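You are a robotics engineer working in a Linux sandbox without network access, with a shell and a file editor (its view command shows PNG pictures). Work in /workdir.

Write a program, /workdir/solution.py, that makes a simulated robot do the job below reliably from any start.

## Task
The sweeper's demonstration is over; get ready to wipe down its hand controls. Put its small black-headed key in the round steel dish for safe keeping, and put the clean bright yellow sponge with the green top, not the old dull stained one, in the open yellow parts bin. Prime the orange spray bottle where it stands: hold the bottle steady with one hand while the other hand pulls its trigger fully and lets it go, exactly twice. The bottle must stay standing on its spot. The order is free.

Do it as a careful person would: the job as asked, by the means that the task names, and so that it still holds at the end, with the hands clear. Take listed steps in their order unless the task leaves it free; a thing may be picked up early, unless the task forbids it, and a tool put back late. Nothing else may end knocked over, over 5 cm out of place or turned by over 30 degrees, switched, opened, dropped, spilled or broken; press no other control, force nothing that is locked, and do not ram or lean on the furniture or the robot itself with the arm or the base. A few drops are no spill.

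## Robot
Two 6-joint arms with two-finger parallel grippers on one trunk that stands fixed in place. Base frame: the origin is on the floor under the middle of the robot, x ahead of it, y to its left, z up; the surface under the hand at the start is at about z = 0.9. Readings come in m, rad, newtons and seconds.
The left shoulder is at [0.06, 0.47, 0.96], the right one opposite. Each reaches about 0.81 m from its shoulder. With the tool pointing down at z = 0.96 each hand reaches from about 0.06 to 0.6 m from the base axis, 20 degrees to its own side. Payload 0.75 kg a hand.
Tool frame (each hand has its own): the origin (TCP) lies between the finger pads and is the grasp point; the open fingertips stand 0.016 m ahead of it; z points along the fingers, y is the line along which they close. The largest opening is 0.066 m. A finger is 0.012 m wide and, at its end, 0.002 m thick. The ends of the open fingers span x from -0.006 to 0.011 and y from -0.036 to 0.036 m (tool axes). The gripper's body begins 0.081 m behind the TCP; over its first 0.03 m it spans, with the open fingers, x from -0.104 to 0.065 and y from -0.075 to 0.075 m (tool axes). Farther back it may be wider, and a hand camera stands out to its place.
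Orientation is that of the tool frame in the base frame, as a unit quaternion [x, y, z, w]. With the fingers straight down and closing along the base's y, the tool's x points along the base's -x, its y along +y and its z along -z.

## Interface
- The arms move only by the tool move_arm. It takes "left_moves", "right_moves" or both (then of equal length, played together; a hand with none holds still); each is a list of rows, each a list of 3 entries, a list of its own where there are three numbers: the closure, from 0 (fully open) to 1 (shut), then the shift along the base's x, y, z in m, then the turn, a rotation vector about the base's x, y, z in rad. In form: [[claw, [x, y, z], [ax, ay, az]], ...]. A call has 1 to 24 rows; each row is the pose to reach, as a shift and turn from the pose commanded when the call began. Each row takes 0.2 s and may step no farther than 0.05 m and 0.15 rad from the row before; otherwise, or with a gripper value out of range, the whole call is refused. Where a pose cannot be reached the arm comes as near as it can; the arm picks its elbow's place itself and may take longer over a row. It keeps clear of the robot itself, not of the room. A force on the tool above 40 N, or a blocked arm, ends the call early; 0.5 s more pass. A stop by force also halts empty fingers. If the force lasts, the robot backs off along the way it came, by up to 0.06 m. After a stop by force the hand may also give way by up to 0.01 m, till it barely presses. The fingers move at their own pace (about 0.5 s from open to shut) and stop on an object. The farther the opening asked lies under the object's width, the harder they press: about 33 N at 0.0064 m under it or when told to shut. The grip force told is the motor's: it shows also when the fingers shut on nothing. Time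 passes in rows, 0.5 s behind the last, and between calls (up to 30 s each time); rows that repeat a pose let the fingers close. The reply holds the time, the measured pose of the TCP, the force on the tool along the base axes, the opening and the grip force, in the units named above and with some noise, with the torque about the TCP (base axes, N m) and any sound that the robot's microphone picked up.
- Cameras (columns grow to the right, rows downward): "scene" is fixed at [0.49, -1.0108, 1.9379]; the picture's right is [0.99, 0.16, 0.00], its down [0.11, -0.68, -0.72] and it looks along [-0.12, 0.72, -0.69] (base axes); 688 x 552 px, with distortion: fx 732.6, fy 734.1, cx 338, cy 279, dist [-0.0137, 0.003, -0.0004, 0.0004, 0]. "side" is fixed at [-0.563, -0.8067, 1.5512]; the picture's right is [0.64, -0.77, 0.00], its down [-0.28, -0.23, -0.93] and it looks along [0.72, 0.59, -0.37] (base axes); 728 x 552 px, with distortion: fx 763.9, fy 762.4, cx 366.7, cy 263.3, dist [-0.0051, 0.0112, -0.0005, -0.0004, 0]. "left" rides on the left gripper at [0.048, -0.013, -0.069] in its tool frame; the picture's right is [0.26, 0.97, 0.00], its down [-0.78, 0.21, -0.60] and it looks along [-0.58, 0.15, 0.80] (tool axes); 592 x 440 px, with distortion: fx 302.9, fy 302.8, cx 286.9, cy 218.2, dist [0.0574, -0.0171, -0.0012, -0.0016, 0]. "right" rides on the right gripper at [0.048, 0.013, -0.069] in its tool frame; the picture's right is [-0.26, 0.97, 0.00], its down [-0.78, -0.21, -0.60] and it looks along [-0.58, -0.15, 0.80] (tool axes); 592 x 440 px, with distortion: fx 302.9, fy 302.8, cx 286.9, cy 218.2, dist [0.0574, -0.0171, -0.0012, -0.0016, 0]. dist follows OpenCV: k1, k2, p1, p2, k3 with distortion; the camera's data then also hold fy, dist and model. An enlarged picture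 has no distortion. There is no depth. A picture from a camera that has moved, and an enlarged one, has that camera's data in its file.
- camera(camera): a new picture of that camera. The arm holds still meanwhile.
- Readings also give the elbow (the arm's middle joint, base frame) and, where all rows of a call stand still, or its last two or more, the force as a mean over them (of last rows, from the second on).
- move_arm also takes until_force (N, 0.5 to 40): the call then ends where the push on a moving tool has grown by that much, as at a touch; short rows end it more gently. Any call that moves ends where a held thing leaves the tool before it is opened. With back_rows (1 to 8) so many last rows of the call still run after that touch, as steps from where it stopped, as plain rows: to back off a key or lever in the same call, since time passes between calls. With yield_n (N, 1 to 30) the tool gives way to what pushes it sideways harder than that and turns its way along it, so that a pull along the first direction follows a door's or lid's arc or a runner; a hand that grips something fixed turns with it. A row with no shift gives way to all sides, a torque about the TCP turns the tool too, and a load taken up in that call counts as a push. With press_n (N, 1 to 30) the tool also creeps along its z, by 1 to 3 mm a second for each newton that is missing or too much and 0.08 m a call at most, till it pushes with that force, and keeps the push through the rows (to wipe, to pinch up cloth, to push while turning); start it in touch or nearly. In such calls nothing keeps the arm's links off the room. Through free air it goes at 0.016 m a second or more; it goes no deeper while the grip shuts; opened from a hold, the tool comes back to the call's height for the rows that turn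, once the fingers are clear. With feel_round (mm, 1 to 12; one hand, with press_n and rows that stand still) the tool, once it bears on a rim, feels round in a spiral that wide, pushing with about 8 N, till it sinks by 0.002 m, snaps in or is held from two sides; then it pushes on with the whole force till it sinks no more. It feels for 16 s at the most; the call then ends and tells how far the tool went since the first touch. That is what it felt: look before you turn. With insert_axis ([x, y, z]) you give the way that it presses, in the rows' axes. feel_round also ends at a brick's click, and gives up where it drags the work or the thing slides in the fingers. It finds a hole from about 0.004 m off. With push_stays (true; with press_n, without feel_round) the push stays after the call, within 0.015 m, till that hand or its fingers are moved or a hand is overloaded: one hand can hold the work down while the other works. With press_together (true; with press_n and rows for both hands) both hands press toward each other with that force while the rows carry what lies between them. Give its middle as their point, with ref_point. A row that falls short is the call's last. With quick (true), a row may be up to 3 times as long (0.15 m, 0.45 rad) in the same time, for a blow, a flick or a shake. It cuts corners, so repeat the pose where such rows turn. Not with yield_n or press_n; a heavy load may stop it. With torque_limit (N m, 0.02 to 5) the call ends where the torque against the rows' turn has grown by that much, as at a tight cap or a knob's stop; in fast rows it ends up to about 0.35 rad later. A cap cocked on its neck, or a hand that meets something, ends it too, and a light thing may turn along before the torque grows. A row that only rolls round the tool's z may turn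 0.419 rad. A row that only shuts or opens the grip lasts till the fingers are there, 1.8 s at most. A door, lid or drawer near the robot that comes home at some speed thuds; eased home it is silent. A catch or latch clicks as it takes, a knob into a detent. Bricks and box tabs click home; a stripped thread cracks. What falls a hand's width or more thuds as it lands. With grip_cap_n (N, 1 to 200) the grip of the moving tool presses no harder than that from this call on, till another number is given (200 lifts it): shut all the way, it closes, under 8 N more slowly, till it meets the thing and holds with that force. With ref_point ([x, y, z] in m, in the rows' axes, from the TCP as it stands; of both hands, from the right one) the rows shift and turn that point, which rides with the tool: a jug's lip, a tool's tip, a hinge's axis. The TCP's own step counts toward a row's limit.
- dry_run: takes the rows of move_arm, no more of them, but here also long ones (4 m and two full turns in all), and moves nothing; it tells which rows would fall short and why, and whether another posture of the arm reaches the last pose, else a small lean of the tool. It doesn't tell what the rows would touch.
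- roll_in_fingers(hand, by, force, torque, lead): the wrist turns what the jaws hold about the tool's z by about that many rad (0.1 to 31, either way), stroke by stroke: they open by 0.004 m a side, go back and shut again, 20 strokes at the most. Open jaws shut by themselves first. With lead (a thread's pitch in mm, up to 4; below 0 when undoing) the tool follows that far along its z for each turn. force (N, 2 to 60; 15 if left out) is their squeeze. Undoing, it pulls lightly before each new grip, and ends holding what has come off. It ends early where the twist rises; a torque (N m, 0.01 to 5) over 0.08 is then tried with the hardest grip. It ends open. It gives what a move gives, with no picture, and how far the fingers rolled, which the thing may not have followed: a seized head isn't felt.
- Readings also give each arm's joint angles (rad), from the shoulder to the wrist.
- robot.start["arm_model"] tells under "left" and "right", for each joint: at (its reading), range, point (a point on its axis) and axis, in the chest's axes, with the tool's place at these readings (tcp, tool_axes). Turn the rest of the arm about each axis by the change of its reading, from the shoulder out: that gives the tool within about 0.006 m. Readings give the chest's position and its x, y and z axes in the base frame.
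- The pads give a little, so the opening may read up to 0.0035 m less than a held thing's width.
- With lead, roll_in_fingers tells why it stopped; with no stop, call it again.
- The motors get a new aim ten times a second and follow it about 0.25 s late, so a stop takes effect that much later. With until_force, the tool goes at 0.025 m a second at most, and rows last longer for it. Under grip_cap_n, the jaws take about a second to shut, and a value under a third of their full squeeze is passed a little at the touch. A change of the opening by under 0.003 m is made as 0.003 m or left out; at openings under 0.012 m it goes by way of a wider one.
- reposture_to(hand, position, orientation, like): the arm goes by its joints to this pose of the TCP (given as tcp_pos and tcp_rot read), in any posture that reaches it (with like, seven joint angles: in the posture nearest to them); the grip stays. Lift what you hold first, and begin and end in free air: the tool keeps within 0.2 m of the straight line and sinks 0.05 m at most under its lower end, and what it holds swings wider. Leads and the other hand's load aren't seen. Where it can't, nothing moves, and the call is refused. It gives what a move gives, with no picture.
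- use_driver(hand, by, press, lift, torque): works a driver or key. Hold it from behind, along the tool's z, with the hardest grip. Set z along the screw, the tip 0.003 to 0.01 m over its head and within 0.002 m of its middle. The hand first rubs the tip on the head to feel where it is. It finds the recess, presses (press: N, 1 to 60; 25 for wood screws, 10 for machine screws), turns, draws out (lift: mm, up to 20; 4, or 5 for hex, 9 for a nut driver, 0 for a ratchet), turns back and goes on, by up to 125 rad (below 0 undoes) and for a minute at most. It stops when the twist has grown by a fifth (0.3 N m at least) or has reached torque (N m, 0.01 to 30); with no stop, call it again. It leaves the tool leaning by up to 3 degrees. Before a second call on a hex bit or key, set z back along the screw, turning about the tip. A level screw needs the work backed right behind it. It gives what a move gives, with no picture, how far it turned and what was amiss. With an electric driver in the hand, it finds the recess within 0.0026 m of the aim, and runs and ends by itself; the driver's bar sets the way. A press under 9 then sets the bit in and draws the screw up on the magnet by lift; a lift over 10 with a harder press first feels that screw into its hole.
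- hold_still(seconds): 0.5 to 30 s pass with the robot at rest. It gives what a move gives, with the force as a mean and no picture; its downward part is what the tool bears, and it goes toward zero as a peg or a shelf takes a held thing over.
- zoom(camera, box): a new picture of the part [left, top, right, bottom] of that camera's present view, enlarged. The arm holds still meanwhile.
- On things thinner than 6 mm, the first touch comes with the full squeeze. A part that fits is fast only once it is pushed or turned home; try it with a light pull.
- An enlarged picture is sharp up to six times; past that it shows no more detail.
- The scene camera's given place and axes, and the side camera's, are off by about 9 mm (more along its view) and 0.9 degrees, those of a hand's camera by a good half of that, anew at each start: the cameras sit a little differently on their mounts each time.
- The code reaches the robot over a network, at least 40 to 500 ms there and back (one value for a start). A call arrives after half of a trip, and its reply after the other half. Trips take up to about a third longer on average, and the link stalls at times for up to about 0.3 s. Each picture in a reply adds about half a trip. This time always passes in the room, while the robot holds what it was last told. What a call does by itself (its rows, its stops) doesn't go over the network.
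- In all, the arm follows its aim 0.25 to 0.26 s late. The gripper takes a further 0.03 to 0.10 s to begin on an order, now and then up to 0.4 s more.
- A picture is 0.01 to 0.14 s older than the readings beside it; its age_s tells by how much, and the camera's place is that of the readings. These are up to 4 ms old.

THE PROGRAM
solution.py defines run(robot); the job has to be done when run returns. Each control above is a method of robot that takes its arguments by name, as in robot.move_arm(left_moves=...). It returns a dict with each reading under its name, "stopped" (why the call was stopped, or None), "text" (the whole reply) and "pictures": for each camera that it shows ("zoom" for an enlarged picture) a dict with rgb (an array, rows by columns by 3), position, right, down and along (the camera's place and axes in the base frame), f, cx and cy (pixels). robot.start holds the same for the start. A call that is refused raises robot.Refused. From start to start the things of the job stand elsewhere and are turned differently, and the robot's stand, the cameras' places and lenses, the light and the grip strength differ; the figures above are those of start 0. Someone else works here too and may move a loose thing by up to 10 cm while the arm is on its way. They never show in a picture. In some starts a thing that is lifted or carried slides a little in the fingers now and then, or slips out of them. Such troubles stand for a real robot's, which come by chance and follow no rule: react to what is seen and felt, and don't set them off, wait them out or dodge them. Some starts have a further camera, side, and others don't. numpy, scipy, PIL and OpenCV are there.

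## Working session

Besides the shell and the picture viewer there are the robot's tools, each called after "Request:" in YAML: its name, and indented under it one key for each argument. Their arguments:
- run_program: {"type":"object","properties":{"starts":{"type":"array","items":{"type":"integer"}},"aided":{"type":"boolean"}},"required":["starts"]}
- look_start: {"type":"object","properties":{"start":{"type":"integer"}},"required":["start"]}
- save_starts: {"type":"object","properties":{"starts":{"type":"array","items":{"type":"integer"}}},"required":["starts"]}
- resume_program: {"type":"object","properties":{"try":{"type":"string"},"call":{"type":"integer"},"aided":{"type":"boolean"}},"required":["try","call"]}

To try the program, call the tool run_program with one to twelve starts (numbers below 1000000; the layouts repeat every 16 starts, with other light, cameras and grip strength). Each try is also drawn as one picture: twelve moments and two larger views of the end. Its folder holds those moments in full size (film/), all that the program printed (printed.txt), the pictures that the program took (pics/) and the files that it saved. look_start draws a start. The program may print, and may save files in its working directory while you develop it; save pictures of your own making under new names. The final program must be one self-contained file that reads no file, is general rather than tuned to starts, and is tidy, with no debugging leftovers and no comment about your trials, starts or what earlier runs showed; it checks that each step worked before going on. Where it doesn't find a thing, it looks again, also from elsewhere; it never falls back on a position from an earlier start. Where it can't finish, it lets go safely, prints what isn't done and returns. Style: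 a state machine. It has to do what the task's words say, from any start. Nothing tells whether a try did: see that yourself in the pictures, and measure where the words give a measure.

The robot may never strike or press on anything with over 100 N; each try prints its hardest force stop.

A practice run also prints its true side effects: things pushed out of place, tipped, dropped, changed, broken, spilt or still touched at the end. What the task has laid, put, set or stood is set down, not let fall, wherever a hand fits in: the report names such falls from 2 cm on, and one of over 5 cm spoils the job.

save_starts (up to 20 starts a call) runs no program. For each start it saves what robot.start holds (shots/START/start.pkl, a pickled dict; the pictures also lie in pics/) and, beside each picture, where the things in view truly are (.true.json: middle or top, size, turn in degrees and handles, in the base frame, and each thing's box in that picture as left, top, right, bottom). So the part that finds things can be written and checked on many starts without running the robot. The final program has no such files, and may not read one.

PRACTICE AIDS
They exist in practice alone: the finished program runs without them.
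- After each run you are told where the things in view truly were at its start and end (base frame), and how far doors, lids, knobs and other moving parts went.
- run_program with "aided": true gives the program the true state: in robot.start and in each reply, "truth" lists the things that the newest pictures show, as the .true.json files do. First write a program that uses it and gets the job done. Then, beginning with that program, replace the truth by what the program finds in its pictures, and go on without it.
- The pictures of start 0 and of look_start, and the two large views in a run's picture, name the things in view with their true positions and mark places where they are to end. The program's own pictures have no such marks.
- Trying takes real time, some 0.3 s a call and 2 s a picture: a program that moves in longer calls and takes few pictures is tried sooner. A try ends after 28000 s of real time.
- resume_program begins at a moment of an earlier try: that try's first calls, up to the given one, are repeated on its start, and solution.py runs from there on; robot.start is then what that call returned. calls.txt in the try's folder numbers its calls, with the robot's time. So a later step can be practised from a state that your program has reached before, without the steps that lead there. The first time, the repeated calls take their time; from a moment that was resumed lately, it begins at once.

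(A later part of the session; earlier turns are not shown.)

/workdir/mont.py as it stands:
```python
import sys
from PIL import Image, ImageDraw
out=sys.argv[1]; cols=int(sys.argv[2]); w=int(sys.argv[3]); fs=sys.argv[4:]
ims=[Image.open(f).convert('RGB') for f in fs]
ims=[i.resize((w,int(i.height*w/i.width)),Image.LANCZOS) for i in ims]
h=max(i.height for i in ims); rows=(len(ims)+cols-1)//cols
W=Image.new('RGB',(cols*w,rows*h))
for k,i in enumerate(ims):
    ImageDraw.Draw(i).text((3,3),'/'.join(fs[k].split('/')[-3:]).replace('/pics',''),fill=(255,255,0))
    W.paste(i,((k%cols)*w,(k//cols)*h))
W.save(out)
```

View /tmp/a.png

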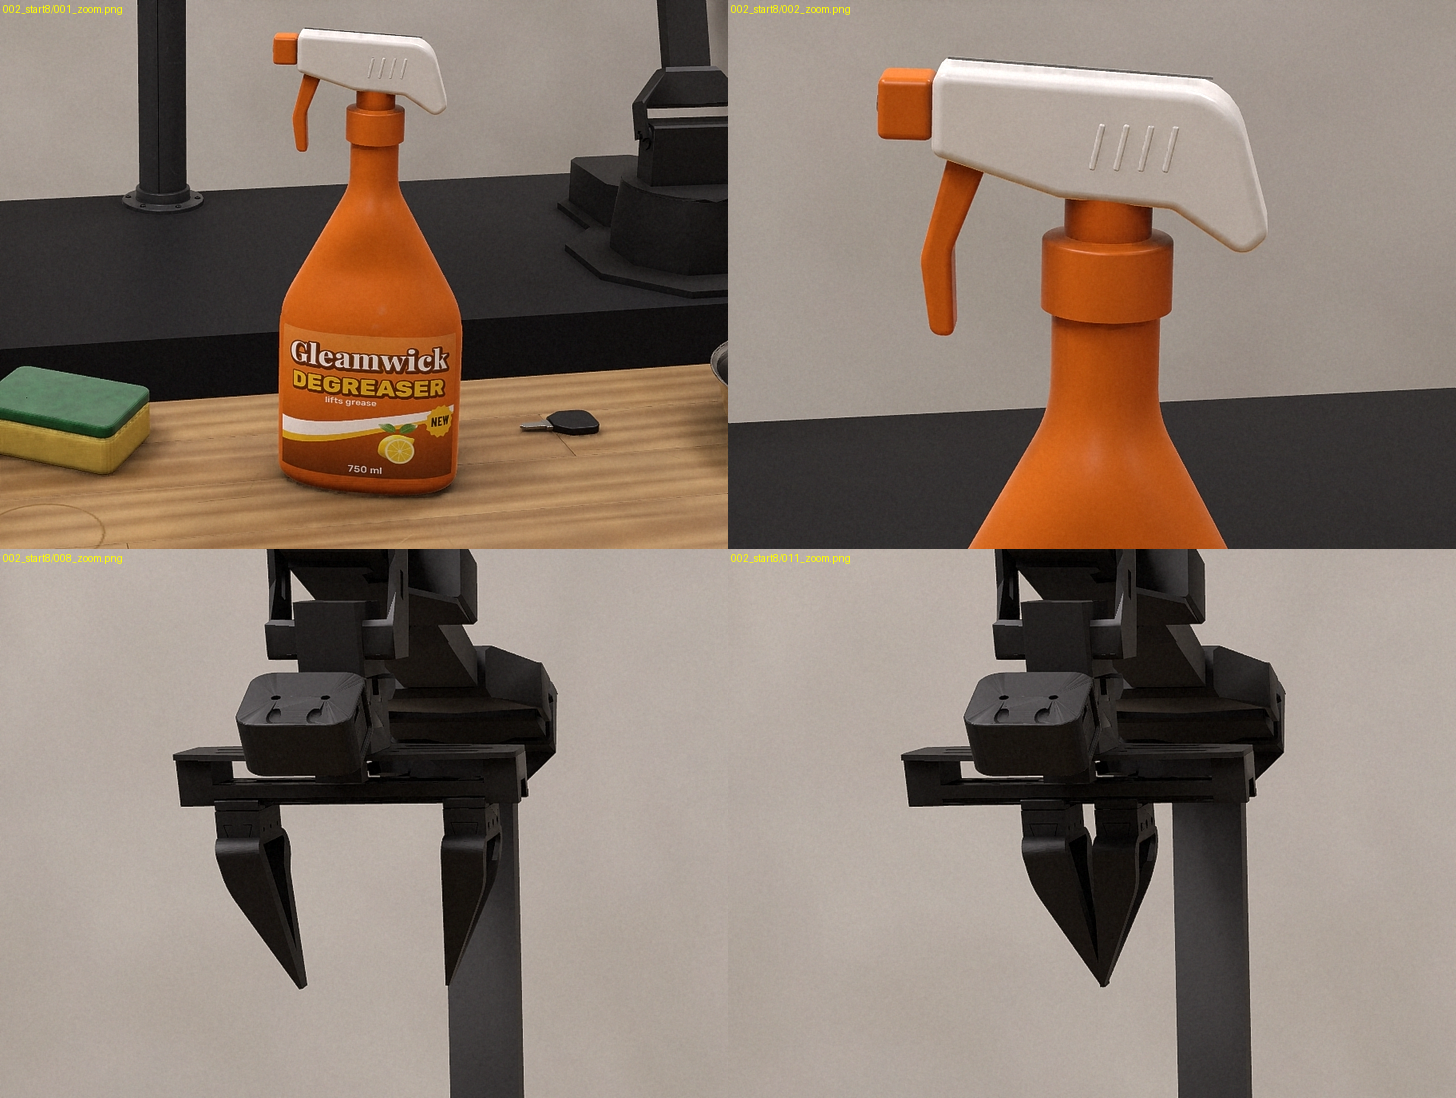

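View /tmp/b.png

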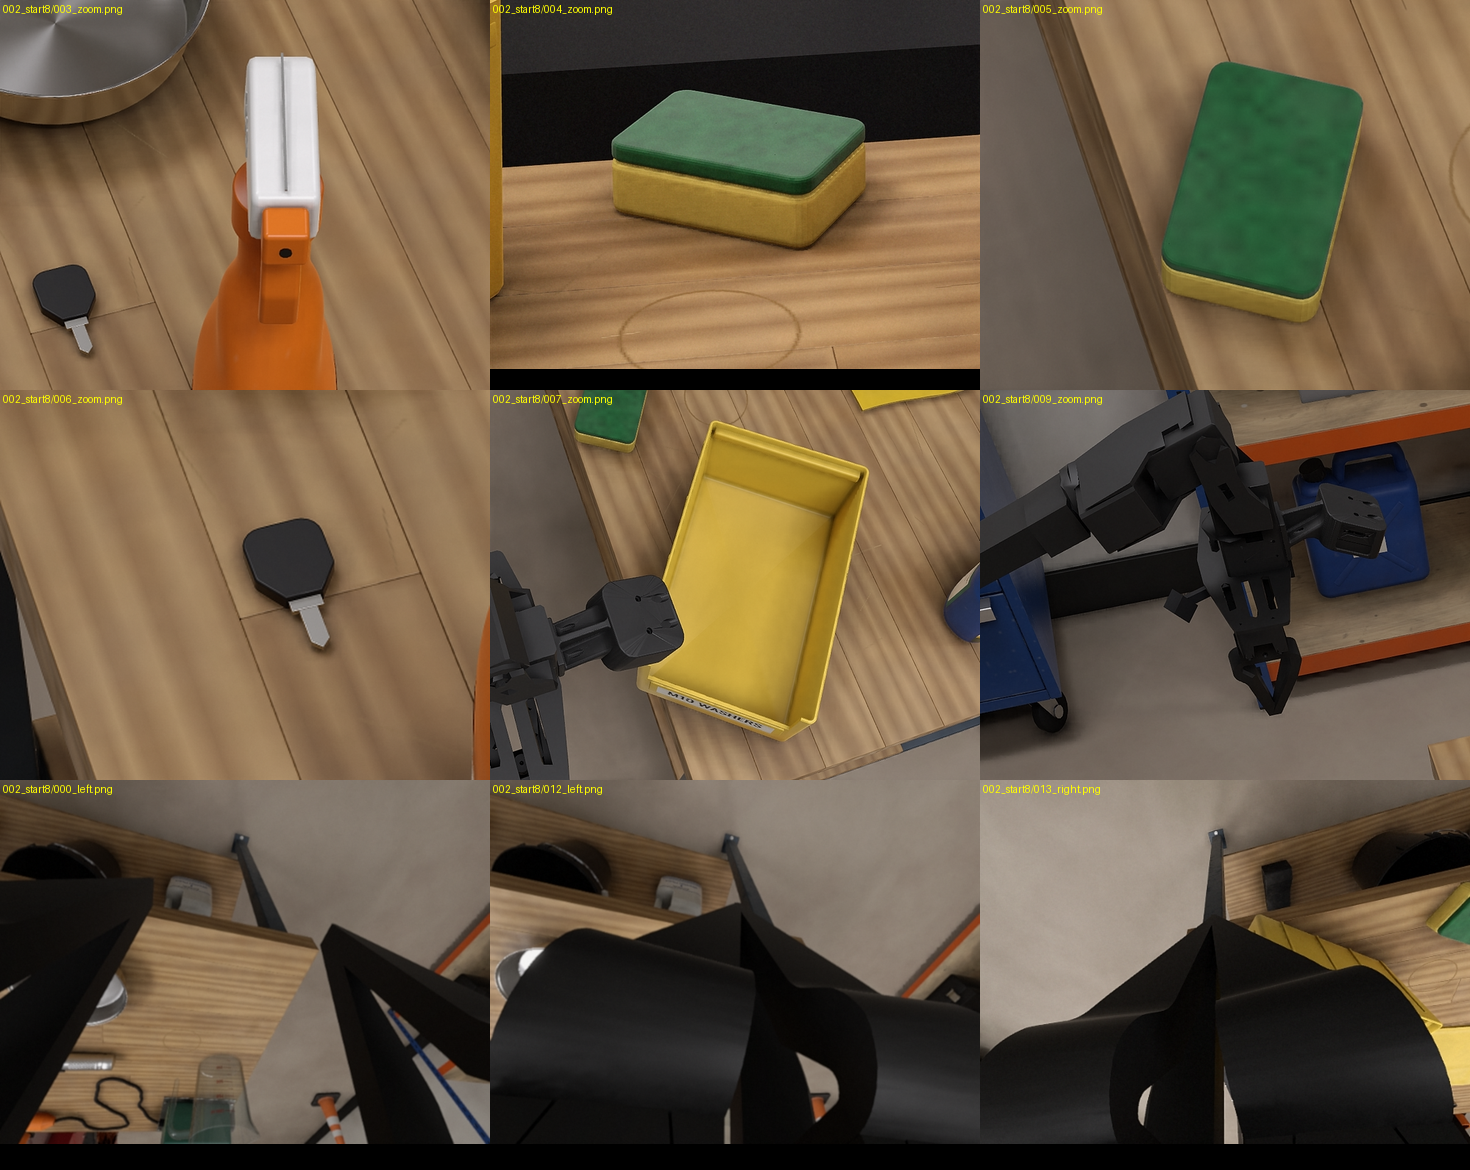

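```bash
cd /workdir; cat > solution.py <<'E'
import numpy as np, pickle, os
def proj(p, X):
    d=np.asarray(X)-p['position']
    return np.array([p['cx']+p['f']*d@p['right']/(d@p['along']), p['cy']+p['f']*d@p['down']/(d@p['along'])]), d@p['along']
def run(robot):
    s=robot.start
    T={t['name']:t for t in s['truth']}
    out=[]
    def z(name,cam,X,half):
        if cam not in s['pictures']: return
        p=s['pictures'][cam]; c,d=proj(p,X); h=half*p['f']/d
        H,W=p['rgb'].shape[:2]
        box=[max(0,int(c[0]-h)),max(0,int(c[1]-h)),min(W,int(c[0]+h)),min(H,int(c[1]+h))]
        try:
            r=robot.zoom(camera=cam,box=box)
            out.append((name,cam,r['pictures']['zoom']))
        except robot.Refused as e: pass
    b=np.array(T['degreaser spray']['centre'])
    for cam in ('side','scene'):
        z('bottle',cam,b,0.15); z('head',cam,b+[0,0,0.09],0.07)
        z('bin',cam,T['parts bin']['centre'],0.17)
    z('sponge','scene',T['sponge']['centre'],0.08)
    z('key','scene',T['sweeper key']['centre'],0.06)
    z('dish','scene',T['steel parts dish']['centre'],0.10)
    pickle.dump((T,out),open('zooms.pkl','wb'))
E
```

```text
(no output)
```

Request:
run_program:
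  starts: [2,8,9,13]
  aided: true

```text
start 2: the program ran to its end; ended at 2 s after 9 calls; force stops 0; side effects: none; picture: runs/003_start2/film.png
truly, at the start (base frame, m): sweeper key middle [0.37, 0.099, 0.903], turned -180.0 degrees; steel parts dish middle [0.434, 0.299, 0.921], turned 72.0 degrees; sponge middle [0.402, -0.116, 0.916]; parts bin middle [0.413, -0.347, 0.962], turned 70.0 degrees; degreaser spray middle [0.491, 0.054, 1.035], turned -77.0 degrees; degreaser spray trigger middle [0.483, 0.09, 1.125], turned to -0.0 degrees (shut 0.0, open 20.0); glass cleaner spray trigger middle [0.586, -0.533, 1.125], turned to -0.0 degrees (shut 0.0, open 20.0); glass cleaner spray middle [0.62, -0.52, 1.035], turned 20.0 degrees; measuring jug middle [0.64, 0.52, 0.972], turned -80.0 degrees
truly, at the end (base frame, m): sweeper key middle [0.37, 0.099, 0.903], turned -180.0 degrees; steel parts dish middle [0.434, 0.299, 0.921], turned 72.0 degrees; sponge middle [0.402, -0.116, 0.916]; parts bin middle [0.413, -0.347, 0.962], turned 70.0 degrees; degreaser spray middle [0.491, 0.054, 1.035], turned -77.0 degrees; degreaser spray trigger middle [0.483, 0.09, 1.125], turned to -0.0 degrees (shut 0.0, open 20.0); glass cleaner spray trigger middle [0.586, -0.533, 1.125], turned to -0.0 degrees (shut 0.0, open 20.0); glass cleaner spray middle [0.62, -0.52, 1.035], turned 20.0 degrees; measuring jug middle [0.64, 0.52, 0.972], turned -80.0 degrees
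truly, parts that move: degreaser spray trigger turns from 0 (shut) to 20 (open) degrees: -0 at the start, -0 to -0 on the way, -0 at the end; glass cleaner spray trigger turns from 0 (shut) to 20 (open) degrees: -0 at the start, -0 to -0 on the way, -0 at the end

start 8: the program ran to its end; ended at 1 s after 9 calls; force stops 0; side effects: none; picture: runs/003_start8/film.png
truly, at the start (base frame, m): sweeper key middle [0.52, 0.149, 0.903], turned -180.0 degrees; steel parts dish middle [0.562, 0.313, 0.921], turned -66.0 degrees; sponge middle [0.49, -0.164, 0.916]; parts bin middle [0.543, -0.396, 0.962], turned -37.0 degrees; degreaser spray middle [0.56, 0.01, 1.035], turned 72.0 degrees; degreaser spray trigger middle [0.549, -0.025, 1.125], turned to -0.0 degrees (shut 0.0, open 20.0); glass cleaner spray trigger middle [0.736, -0.483, 1.125], turned to -0.0 degrees (shut 0.0, open 20.0)
truly, at the end (base frame, m): sweeper key middle [0.52, 0.149, 0.903], turned -180.0 degrees; steel parts dish middle [0.562, 0.313, 0.921], turned -66.0 degrees; sponge middle [0.49, -0.164, 0.916]; parts bin middle [0.543, -0.396, 0.962], turned -37.0 degrees; degreaser spray middle [0.56, 0.01, 1.035], turned 72.0 degrees; degreaser spray trigger middle [0.549, -0.025, 1.125], turned to -0.0 degrees (shut 0.0, open 20.0); glass cleaner spray trigger middle [0.736, -0.483, 1.125], turned to -0.0 degrees (shut 0.0, open 20.0)
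truly, parts that move: degreaser spray trigger turns from 0 (shut) to 20 (open) degrees: -0 at the start, -0 to -0 on the way, -0 at the end; glass cleaner spray trigger turns from 0 (shut) to 20 (open) degrees: -0 at the start, -0 to -0 on the way, -0 at the end

start 9: the program ran to its end; ended at 4 s after 9 calls; force stops 0; side effects: none; picture: runs/003_start9/film.png
truly, at the start (base frame, m): sweeper key middle [0.37, 0.199, 0.903], turned -180.0 degrees; steel parts dish middle [0.413, 0.364, 0.921], turned -42.0 degrees; sponge middle [0.499, -0.07, 0.916]; parts bin middle [0.406, -0.284, 0.962], turned 70.0 degrees; degreaser spray middle [0.365, 0.039, 1.035], turned 153.0 degrees; degreaser spray trigger middle [0.398, 0.022, 1.125], turned to -0.0 degrees (shut 0.0, open 20.0); glass cleaner spray trigger middle [0.586, -0.433, 1.125], turned to -0.0 degrees (shut 0.0, open 20.0); glass cleaner spray middle [0.62, -0.42, 1.035], turned 20.0 degrees
truly, at the end (base frame, m): sweeper key middle [0.37, 0.199, 0.903], turned -180.0 degrees; steel parts dish middle [0.413, 0.364, 0.921], turned -42.0 degrees; sponge middle [0.499, -0.07, 0.916]; parts bin middle [0.406, -0.284, 0.962], turned 70.0 degrees; degreaser spray middle [0.365, 0.039, 1.035], turned 153.0 degrees; degreaser spray trigger middle [0.398, 0.022, 1.125], turned to -0.0 degrees (shut 0.0, open 20.0); glass cleaner spray trigger middle [0.586, -0.433, 1.125], turned to -0.0 degrees (shut 0.0, open 20.0); glass cleaner spray middle [0.62, -0.42, 1.035], turned 20.0 degrees
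truly, parts that move: degreaser spray trigger turns from 0 (shut) to 20 (open) degrees: -0 at the start, -0 to -0 on the way, -0 at the end; glass cleaner spray trigger turns from 0 (shut) to 20 (open) degrees: -0 at the start, -0 to -0 on the way, -0 at the end

start 13: the program ran to its end; ended at 1 s after 9 calls; force stops 0; side effects: none; picture: runs/003_start13/film.png
truly, at the start (base frame, m): sweeper key middle [0.42, 0.149, 0.903], turned -180.0 degrees; steel parts dish middle [0.527, 0.328, 0.921], turned -158.0 degrees; sponge middle [0.441, -0.034, 0.916]; parts bin middle [0.404, -0.375, 0.962], turned 0.0 degrees; degreaser spray middle [0.587, -0.03, 1.035], turned -79.0 degrees; degreaser spray trigger middle [0.58, 0.006, 1.125], turned to -0.0 degrees (shut 0.0, open 20.0); glass cleaner spray trigger middle [0.636, -0.483, 1.125], turned to -0.0 degrees (shut 0.0, open 20.0); glass cleaner spray middle [0.67, -0.47, 1.035], turned 20.0 degrees; measuring jug middle [0.69, 0.57, 0.972], turned -80.0 degrees
truly, at the end (base frame, m): sweeper key middle [0.42, 0.149, 0.903], turned -180.0 degrees; steel parts dish middle [0.527, 0.328, 0.921], turned -158.0 degrees; sponge middle [0.441, -0.034, 0.916]; parts bin middle [0.404, -0.375, 0.962], turned 0.0 degrees; degreaser spray middle [0.587, -0.03, 1.035], turned -79.0 degrees; degreaser spray trigger middle [0.58, 0.006, 1.125], turned to -0.0 degrees (shut 0.0, open 20.0); glass cleaner spray trigger middle [0.636, -0.483, 1.125], turned to -0.0 degrees (shut 0.0, open 20.0); glass cleaner spray middle [0.67, -0.47, 1.035], turned 20.0 degrees; measuring jug middle [0.69, 0.57, 0.972], turned -80.0 degrees
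truly, parts that move: degreaser spray trigger turns from 0 (shut) to 20 (open) degrees: -0 at the start, -0 to -0 on the way, -0 at the end; glass cleaner spray trigger turns from 0 (shut) to 20 (open) degrees: -0 at the start, -0 to -0 on the way, -0 at the end
```

```bash
cd /workdir; mkdir -p dev; cat > dev/rect.py <<'E'
import pickle,numpy as np,cv2,sys
def load(s): return pickle.load(open(f'/workdir/runs/003_start{s}/zooms.pkl','rb'))
def proj(p,X):
    d=X-p['position']; z=d@p['along']
    return np.stack([p['cx']+p['f']*(d@p['right'])/z,p['cy']+p['f']*(d@p['down'])/z],-1)
def rect(p,O,U,V,ur,vr,k,grid=10):
    u=np.arange(ur[0],ur[1],1/k); v=np.arange(vr[1],vr[0],-1/k)
    X=O+u[None,:,None]*U/1000+v[:,None,None]*V/1000
    m=proj(p,X).astype(np.float32)
    im=cv2.remap(p['rgb'],m[...,0],m[...,1],cv2.INTER_LINEAR)
    o=im.copy()
    for a in range(int(np.ceil(ur[0]/grid))*grid,ur[1],grid):
        x=int(round((a-ur[0])*k)); cv2.line(o,(x,0),(x,im.shape[0]),(0,255,255),1); cv2.putText(im,str(a),(x+1,12),0,0.35,(255,255,0))
    for a in range(int(np.ceil(vr[0]/grid))*grid,vr[1],grid):
        y=int(round((vr[1]-a)*k)); cv2.line(o,(0,y),(im.shape[1],y),(0,255,255),1); cv2.putText(im,str(a),(1,y-1),0,0.35,(255,255,0))
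    return cv2.addWeighted(im,0.75,o,0.25,0)
if __name__=='__main__':
    T,out=load(8); b=T['degreaser spray']; yaw=np.radians(b['yaw']); n=-np.array([np.cos(yaw),np.sin(yaw),0]); O=np.array([*b['centre'][:2],0.9])
    P={(a,c):p for a,c,p in out}
    a=rect(P['head','side'],O,n,np.array([0,0,1.]),(-60,80),(160,290),6)
    b=rect(P['bottle','side'],O,n,np.array([0,0,1.]),(-80,80),(-20,292),2.5)
    cv2.imwrite('/tmp/a.png',np.hstack([a,b])[...,::-1])
E
python3 dev/rect.py; python3 mont.py /tmp/b.png 4 370 $(for s in 2 9 13; do ls runs/003_start$s/pics/00{2,3,5,6}_zoom.png; done)
```

```text
(no output)
```

View /tmp/a.png

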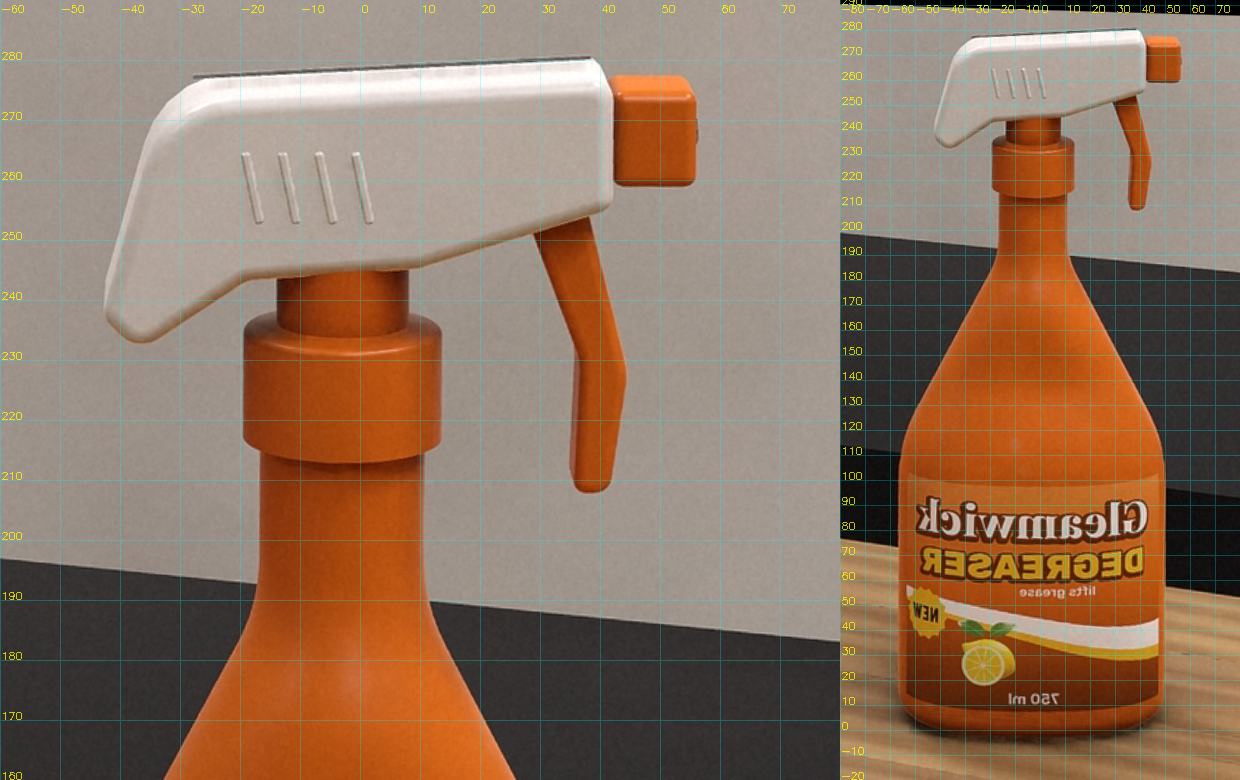

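View /tmp/b.png

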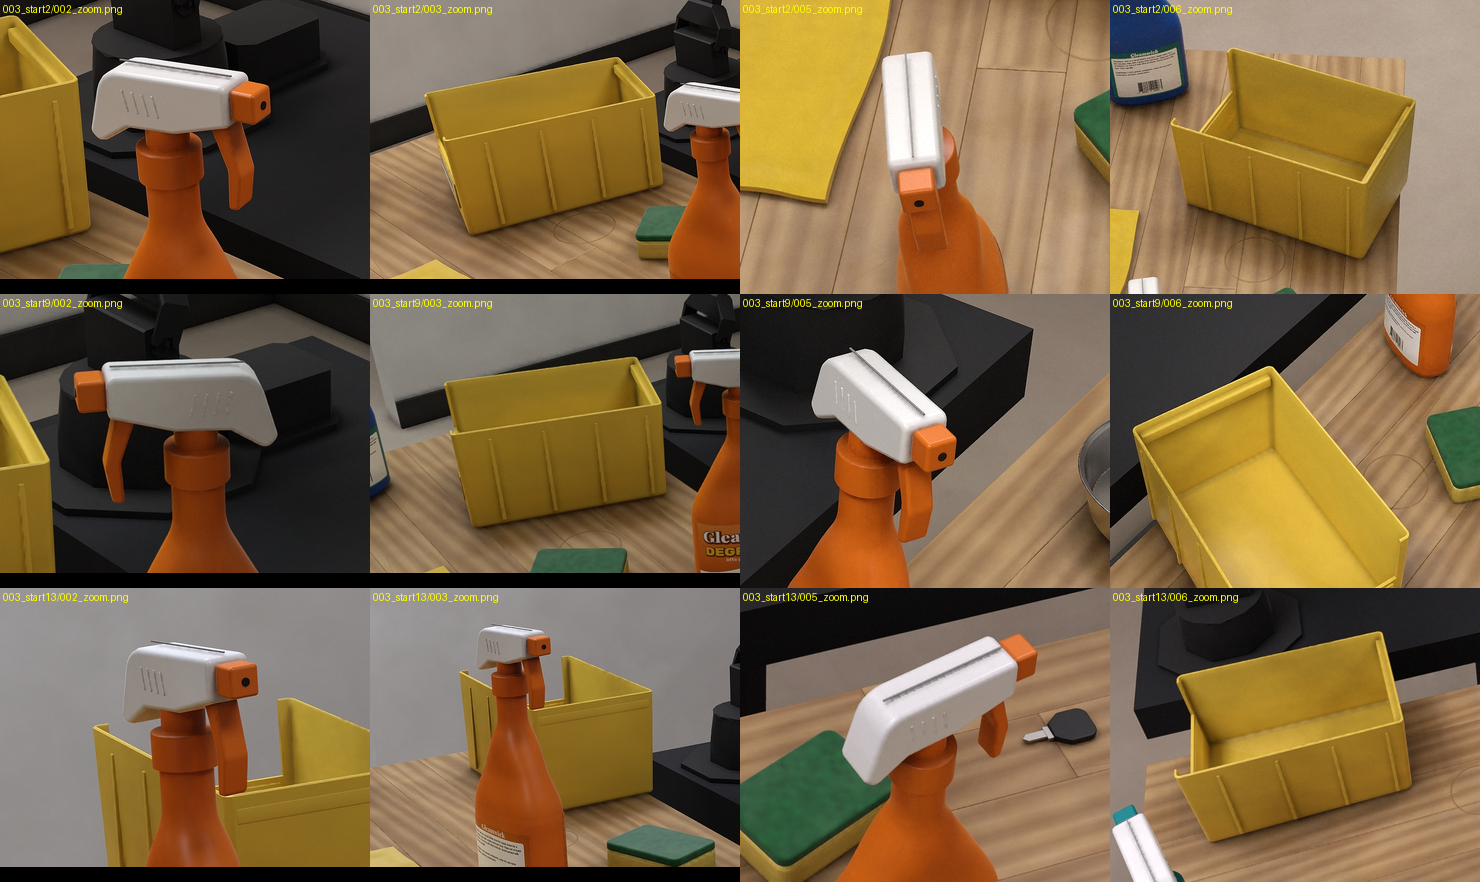

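```bash
cd /workdir; cat > dev/core.py <<'E'
import numpy as np, cv2
from scipy.spatial.transform import Rotation

def rot(v): return Rotation.from_rotvec(np.asarray(v,float)).as_matrix()
def rotvec(R): return Rotation.from_matrix(R).as_rotvec()
def pose(R=None,p=(0,0,0)):
    T=np.eye(4)
    if R is not None: T[:3,:3]=R
    T[:3,3]=p
    return T
def apply(T,X): return np.asarray(X)@T[:3,:3].T+T[:3,3]
def upright(x,y,yaw,z=0.9): return pose(rot([0,0,yaw]),[x,y,z])

class View:
    def __init__(s,pic):
        s.f,s.cx,s.cy=pic['f'],pic['cx'],pic['cy']
        s.rgb=np.ascontiguousarray(pic['rgb'])
        if pic.get('dist') is not None:
            K=np.array([[s.f,0,s.cx],[0,pic.get('fy',s.f),s.cy],[0,0,1]]); K2=K.copy(); K2[1,1]=s.f
            m=cv2.initUndistortRectifyMap(K,np.asarray(pic['dist'],float),None,K2,s.rgb.shape[1::-1],cv2.CV_32FC1)
            s.rgb=cv2.remap(s.rgb,*m,cv2.INTER_LINEAR,borderMode=cv2.BORDER_REPLICATE)
        R=Rotation.from_matrix(np.column_stack([pic['right'],pic['down'],pic['along']])).as_matrix()
        s.T=pose(R,pic['position']); s.h,s.w=s.rgb.shape[:2]
    def local(s,X): return (np.asarray(X)-s.T[:3,3])@s.T[:3,:3]
    def project(s,X):
        c=s.local(X); z=np.maximum(c[...,2],1e-3)
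        return np.stack([s.cx+s.f*c[...,0]/z,s.cy+s.f*c[...,1]/z],-1)

def orange(rgb):
    c=cv2.GaussianBlur(rgb,(0,0),0.7).astype(np.float32)+1
    r,g,b=c[...,0],c[...,1],c[...,2]
    return np.clip((0.66-g/r)/0.12,0,1)*np.clip((0.5-b/r)/0.15,0,1)*np.clip((r-25)/25,0,1)

def ring(a,b,z,e=2.0,n=32):
    t=np.linspace(0,2*np.pi,n,endpoint=False); c,s=np.cos(t),np.sin(t)
    return np.column_stack([a*np.sign(c)*abs(c)**(2/e),b*np.sign(s)*abs(s)**(2/e),np.full(n,z)])
def slab(xz,w): return np.array([[x,y,z] for x,z in xz for y in(-w,w)],float)

def outline(parts,view,T,step=5.0,hiders=()):
    hulls=[]
    for V in list(parts)+list(hiders):
        uv=view.project(apply(T,V)); i=cv2.convexHull(uv.astype(np.float32),returnPoints=False)[:,0]
        e=np.roll(uv[i],-1,0)-uv[i]; L=np.linalg.norm(e,axis=1)+1e-9
        n=np.column_stack([e[:,1],-e[:,0]])/L[:,None]
        hulls.append((i,uv[i],L,n))
    out=[]
    for k,V in enumerate(parts):
        i,uv,L,n=hulls[k]; cum=np.concatenate([[0],np.cumsum(L)])
        s=np.arange(step/2,cum[-1],step); j=np.searchsorted(cum,s)-1; t=((s-cum[j])/L[j])[:,None]
        a,b=i[j],np.roll(i,-1)[j]
        P=V[a]*(1-t)+V[b]*t; q=view.project(apply(T,P))+1.5*n[j]
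        keep=(q[:,0]>3)&(q[:,0]<view.w-4)&(q[:,1]>3)&(q[:,1]<view.h-4)
        for m,(_,uv2,_,n2) in enumerate(hulls):
            if m!=k: keep&=(q@n2.T-(uv2*n2).sum(1)).max(1)>0
        out.append((P[keep],n[j][keep],np.full(keep.sum(),k),a[keep],b[keep],t[keep]))
    return [np.concatenate(x) for x in zip(*out)]

def edges(mask,uv,n,reach):
    k=np.linspace(-reach,reach,41); pts=(uv[:,None]+k[None,:,None]*n[:,None]).astype(np.float32)
    m=cv2.remap(mask,pts[...,0],pts[...,1],cv2.INTER_LINEAR,borderMode=cv2.BORDER_REPLICATE)
    w=max(2,int(round(2.0/(k[1]-k[0])))); w=min(w,8)
    c=np.pad(np.cumsum(m,1),((0,0),(1,0))); j=np.arange(w,42-w)
    ins=(c[:,j]-c[:,j-w])/w; outs=(c[:,j+w]-c[:,j])/w; at=(k[j]+k[j-1])/2
    g=(ins-outs); best=(g*(1-0.3*abs(at)/reach)).argmax(1); r=np.arange(len(uv))
    d=at[best]+(ins[r,best]+outs[r,best]-1)*w*(k[1]-k[0])*(g[r,best]>0.7)
    return d,g[r,best]
E
cat > dev/fitbottle.py <<'E'
from core import *
from rect import load
from scipy.optimize import least_squares
p0=dict(a0=48,b0=25,a1=52.5,b1=29,a2=52.5,b2=29,a3=49,b3=28,a4=33,b4=21.5,a5=17.5,b5=15,e=2.6,e4=2.3,rn=13.5,zn=190,rc=16.3,c0=208,c1=227,rs=11,
 t0b=32,t0f=41,t1b=39.5,t1f=47,t1z=220,t2b=39,t2f=44.5,t2z=201.5,tw=7,n1=58.5,nz0=253.5,nz1=268.5,nw=7.5)
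def model(p):
    R=[ring(p['a0'],p['b0'],0,p['e']),ring(p['a1'],p['b1'],8,p['e']),ring(p['a2'],p['b2'],100,p['e']),ring(p['a3'],p['b3'],116,p['e']),ring(p['a4'],p['b4'],147,p['e4']),ring(p['a5'],p['b5'],177),ring(p['rn'],p['rn'],p['zn']),ring(p['rn'],p['rn'],p['c0'])]
    parts=[np.vstack(R[:4]),np.vstack(R[3:5]),np.vstack(R[4:6]),np.vstack(R[5:7]),np.vstack(R[6:8]),np.vstack([ring(p['rc'],p['rc'],p['c0']),ring(p['rc'],p['rc'],p['c1'])]),np.vstack([ring(p['rs'],p['rs'],p['c1']),ring(p['rs'],p['rs'],240)]),
      slab([(p['t0b'],246),(p['t0f'],247),(p['t1b'],p['t1z']),(p['t1f'],p['t1z'])],p['tw']),slab([(p['t2b'],p['t2z']),(p['t2f'],p['t2z']),(p['t1b'],p['t1z']),(p['t1f'],p['t1z'])],p['tw']),
      slab([(45,p['nz0']),(45,p['nz1']),(p['n1'],p['nz0']),(p['n1'],p['nz1'])],p['nw'])]
    hid=[slab([(45,250),(45,268),(42,270),(-24,267),(-31,262),(-35,245),(-16,238),(14,240)],12.5),slab([(-31,262),(-38.5,232),(-34,227),(-16,238)],12.5)]
    return [v/1000 for v in parts],[v/1000 for v in hid]
if __name__=='__main__':
    D=[]
    for s in (2,8,9,13):
        T,out=load(s); b=T['degreaser spray']; yaw=np.radians(b['yaw']+180); O=np.array([*b['centre'][:2],0.9])-0.003*np.array([np.cos(yaw),np.sin(yaw),0])
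        for a,c,p in out:
            if a in('bottle','head'): v=View(p); D.append([v,orange(v.rgb),upright(*O[:2],yaw),(s,c)])
    cams=sorted({d[3] for d in D}); names=list(p0); x=np.concatenate([[p0[k] for k in names],np.zeros(6*len(cams))]); x0=x.copy()
    def TT(x,d):
        e=x[len(names)+6*cams.index(d[3]):][:6]; return d[2]@pose(rot(e[3:]/1000),e[:3]/1000)
    for it,reach in enumerate([120,80,50,30,20,12,8,6,5,5]):
        parts,hid=model(dict(zip(names,x))); obs=[]
        for d in D:
            P,n,k,a,b,t=outline(parts,d[0],TT(x,d),8,hid); uv=d[0].project(apply(TT(x,d),P)); dd,g=edges(d[1],uv,n,reach); ok=g>0.5
            off=np.cumsum([0]+[len(v) for v in parts])[k]
            obs.append((uv[ok]+dd[ok,None]*n[ok],n[ok],(off+a)[ok],(off+b)[ok],t[ok]))
        def res(x):
            V=np.vstack(model(dict(zip(names,x)))[0]); r=[]
            for d,(uv,n,a,b,t) in zip(D,obs): r.append(((d[0].project(apply(TT(x,d),V[a]*(1-t)+V[b]*t))-uv)*n).sum(1))
            sig=np.array([0.2 if k[0]=='e' else 2 for k in names])*(1 if it>4 else 0.01)
            return np.concatenate(r+[(x-x0)[:len(names)]/sig,(x-x0)[len(names):]/np.tile([5,5,5,4,4,4],len(cams))])
        o=least_squares(res,x,loss='soft_l1',f_scale=max(0.7,reach/10),max_nfev=8); x=o.x
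    print({k:round(v,1) for k,v in zip(names,x.tolist())}); print(x[len(names):].reshape(-1,6).round(1)); print(np.median(abs(o.fun)))
    parts,hid=model(dict(zip(names,x))); ims=[]
    for d in D[:12]:
        im=d[0].rgb.copy()
        for V in parts+hid: cv2.polylines(im,[np.round(cv2.convexHull(d[0].project(apply(TT(x,d),V)).astype(np.float32))*8).astype(np.int32)],True,(0,255,255),1,cv2.LINE_AA,3)
        ims.append(im[:548,im.shape[1]//2-180:im.shape[1]//2+180])
    cv2.imwrite('/tmp/a.png',np.vstack([np.hstack(ims[:4]),np.hstack(ims[8:12])])[...,::-1])
E
cd dev; time python3 fitbottle.py
```

```text
{'a0': 50.1, 'b0': 27.1, 'a1': 53.7, 'b1': 28.0, 'a2': 53.6, 'b2': 28.6, 'a3': 47.3, 'b3': 25.8, 'a4': 30.8, 'b4': 21.3, 'a5': 15.3, 'b5': 16.2, 'e': 2.6, 'e4': 2.5, 'rn': 13.6, 'zn': 186.1, 'rc': 16.5, 'c0': 208.6, 'c1': 226.2, 'rs': 10.7, 't0b': 31.2, 't0f': 40.6, 't1b': 39.6, 't1f': 47.2, 't1z': 220.6, 't2b': 38.8, 't2f': 43.9, 't2z': 201.6, 'tw': 6.2, 'n1': 58.0, 'nz0': 252.8, 'nz1': 267.8, 'nw': 7.4}
[[  0.4  -5.1  -3.1  -7.2  -0.2  -0.6]
 [-13.3   2.5  -7.2  -1.7  12.2   0.7]
 [ -7.6  15.5  -7.3  17.2   1.5 -10.7]
 [ -0.8  -5.9   7.6 -11.5   4.1   2.9]
 [-15.3 -24.6  -9.2 -17.3   9.7   9.4]
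 [ -0.9  -4.9  -9.3   0.9  -3.9   3.7]
 [  1.7   4.4 -13.9  -6.6  15.8 -23.3]
 [ -1.9   3.5  -4.2   7.1  -6.1  -0.2]]
0.541944323890956
real	0m4.701s
user	0m8.389s
sys	0m0.148s
```

View /tmp/a.png

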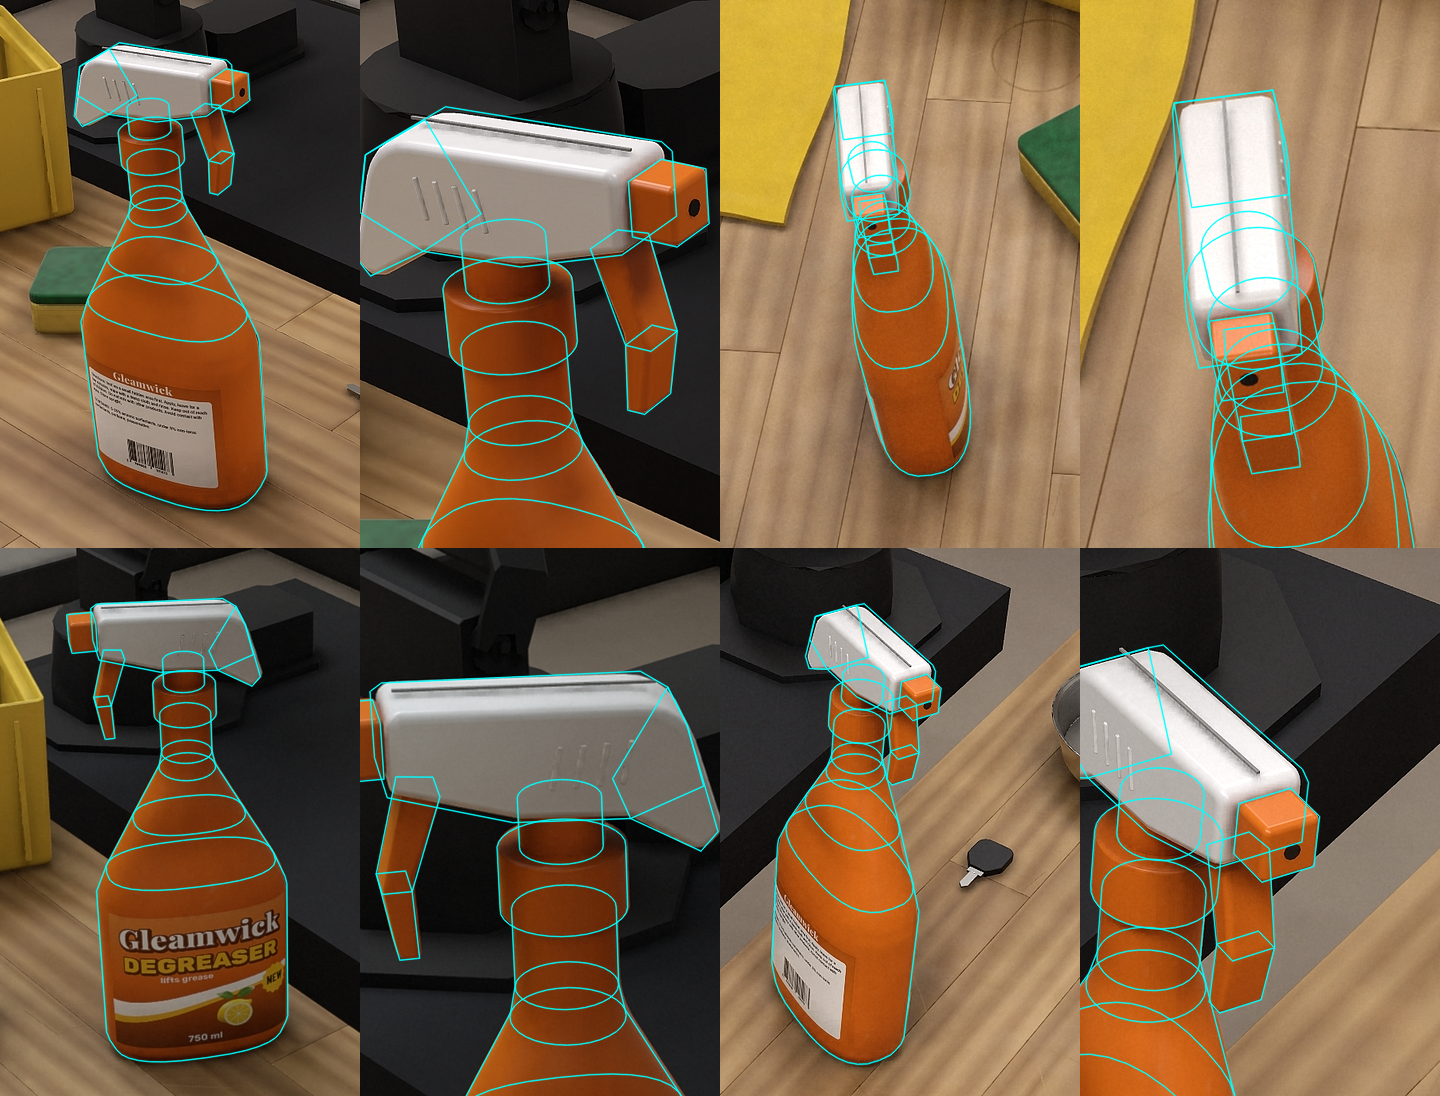

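```bash
cd /workdir; cat > dev/kin.py <<'E'
from core import *
SH={'left':np.array([0.06,0.47,0.96]),'right':np.array([0.06,-0.47,0.96])}
SG={'left':np.array([-1,1,1,-1,1,-1.]),'right':np.ones(6)}
LO=np.array([-3.05,-1.815,0.035,-3.05,-1.83,-3.05]); HI=np.array([3.05,1.2217,3.106,3.05,2.199,3.05])
UP=np.hypot(0.05955,0.3); UPA=np.arctan2(0.05955,0.3); FORE=0.3; HAND=0.1997
R0=np.array([[0,0,1.],[0,1,0],[-1,0,0]])
def Rx(a): c,s=np.cos(a),np.sin(a); return np.array([[1,0,0],[0,c,-s],[0,s,c]])
def Ry(a): c,s=np.cos(a),np.sin(a); return np.array([[c,0,s],[0,1,0],[-s,0,c]])
def Rz(a): c,s=np.cos(a),np.sin(a); return np.array([[c,-s,0],[s,c,0],[0,0,1]])
def joints(r,side): return np.delete(np.array(r[side+'_joint angles'],float),2)*SG[side]
def fk(side,a):
    A=Rz(a[0]); el=SH[side]+A@Ry(a[1])@[0.05955,0,0.3]; B=A@Ry(a[1]+a[2]-np.pi/2); w=el+B[:,0]*FORE
    R=B@Rx(a[3])@Ry(a[4])@Rx(a[5])@R0
    return pose(R,w+R[:,2]*HAND),el,w
def ik(side,T,near):
    d=T[:3,3]-HAND*T[:3,2]-SH[side]; L=np.linalg.norm(d)
    if L>UP+FORE-0.002 or L<0.12: return None
    a1=np.arctan2(d[1],d[0]); el=np.arcsin(d[2]/L)
    al=np.arccos((UP**2+L*L-FORE**2)/(2*UP*L)); be=np.arccos((FORE**2+L*L-UP**2)/(2*FORE*L))
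    a2=np.pi/2-(el+al)-UPA; pitch=be-el; a3=pitch+np.pi/2-a2
    M=(Rz(a1)@Ry(pitch)).T@T[:3,:3]@R0.T; best=None
    for sg in(1,-1):
        a5=sg*np.arccos(np.clip(M[0,0],-1,1)); a4=np.arctan2(sg*M[1,0],-sg*M[2,0]); a6=np.arctan2(sg*M[0,1],sg*M[0,2])
        a=np.array([a1,a2,a3,a4,a5,a6])
        if (a>LO).all() and (a<HI).all() and (best is None or abs(a-near).sum()<abs(best-near).sum()): best=a
    return best
def tool(az,dip,roll=0.0): return Rz(az)@Ry(dip)@Rx(roll)@R0
def reading(r,side): return pose(Rotation.from_quat(r[side+'_tcp_rot']).as_matrix(),r[side+'_tcp_pos'])
class Arm:
    def __init__(s,W,side): s.W=W; s.side=side; s.grip=0.0; s.cmd=s.T.copy()
    @property
    def T(s): return reading(s.W.r,s.side)
    @property
    def q(s): return joints(s.W.r,s.side)
    def rows(s,Ts,grip=None,**kw):
        T0=s.T; rows=[]; prev=T0
        if grip is not None: s.grip=grip
        for T in Ts:
            dp=T[:3,3]-prev[:3,3]; dr=rotvec(T[:3,:3]@prev[:3,:3].T); n=int(max(np.linalg.norm(dp)/0.045,np.linalg.norm(dr)/0.14))+1
            for k in range(1,n+1): rows.append(pose(rot(dr*k/n)@prev[:3,:3],prev[:3,3]+dp*k/n))
            prev=T
        base=T0
        for i in range(0,len(rows),24):
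            ch=rows[i:i+24]
            s.W.r=s.W.robot.move_arm(**{s.side+'_moves':[[s.grip,(T[:3,3]-base[:3,3]).tolist(),rotvec(T[:3,:3]@base[:3,:3].T).tolist()] for T in ch]},**kw)
            s.cmd=pose(ch[-1][:3,:3]@base[:3,:3].T@s.cmd[:3,:3],s.cmd[:3,3]+ch[-1][:3,3]-base[:3,3]); base=ch[-1]
            if s.W.r['stopped']: print('stopped',s.W.r['stopped']); break
        extra=[l for l in s.W.r['text'].split('\n') if not l.startswith(('left_','right_','clock','chest','left joints','right joints'))]
        if extra: print('   TEXT',extra)
    def goq(s,q):
        q0=s.q; n=int(abs(q-q0).max()/0.08)+2
        s.rows([fk(s.side,q0+(q-q0)*k/n)[0] for k in range(1,n+1)])
    def err(s,T): return ((s.T[:3,3]-T[:3,3])*1000).round(1),np.degrees(rotvec(s.T[:3,:3]@T[:3,:3].T)).round(1)
    def settle(s,T,n=3):
        for _ in range(n):
            s.rows([T]); print('     settle',*s.err(T),s.W.r[s.side+'_force'])
class World:
    def __init__(s,robot): s.robot=robot; s.r=robot.start; s.arm={k:Arm(s,k) for k in SH}; s.log=[]
    def look(s,cam,tag=None):
        r=s.robot.camera(camera=cam); s.log.append((tag,cam,r['pictures'][cam],{k:v for k,v in s.r.items() if k!='pictures'},r.get('truth'))); return r
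E
cat > solution.py <<'E'
import sys; sys.path.insert(0,'/workdir/dev')
from kin import *
import pickle
def run(robot):
    W=World(robot); T={t['name']:t for t in robot.start['truth']}
    b=np.array(T['degreaser spray']['centre'])
    for side in ('left','right'):
        A=W.arm[side]; home=A.q; print(side,'fk err',A.err(fk(side,A.q)[0]), ik(side,A.T,A.q)-A.q)
        W.look(side,'open')
        for g in (0.35,0.7,1,0):
            A.rows([A.T],grip=g); print('grip',g,W.r[side+'_gripper_width'],W.r[side+'_grip_force']); W.look(side,'g%g'%g)
        d=b-SH[side]; az0=np.arctan2(d[1],d[0])
        for daz,dip,dist,z in [(0,60,0.12,1.28),(0,40,0.16,1.2),(30,20,0.12,1.15),(30,15,0.07,1.12),(0,20,0.08,1.12),(-30,15,0.12,1.13),(-30,10,0.07,1.11),(-20,45,0.15,1.22)]:
            az=az0+np.radians(daz); P=pose(tool(az,np.radians(dip)),[b[0]-dist*np.cos(az),b[1]-dist*np.sin(az),z])
            q=ik(side,P,A.q)
            if q is None: print('no ik'); continue
            A.goq(q); print(daz,dip,'q',q.round(2),(A.q-q).round(3),*A.err(P),'cmd',*A.err(A.cmd),W.r[side+'_force'])
            A.settle(P,3); W.look(side,'bottle')
        A.goq(home)
    pickle.dump((T,W.log),open('log.pkl','wb'))
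E
```

```text
(no output)
```

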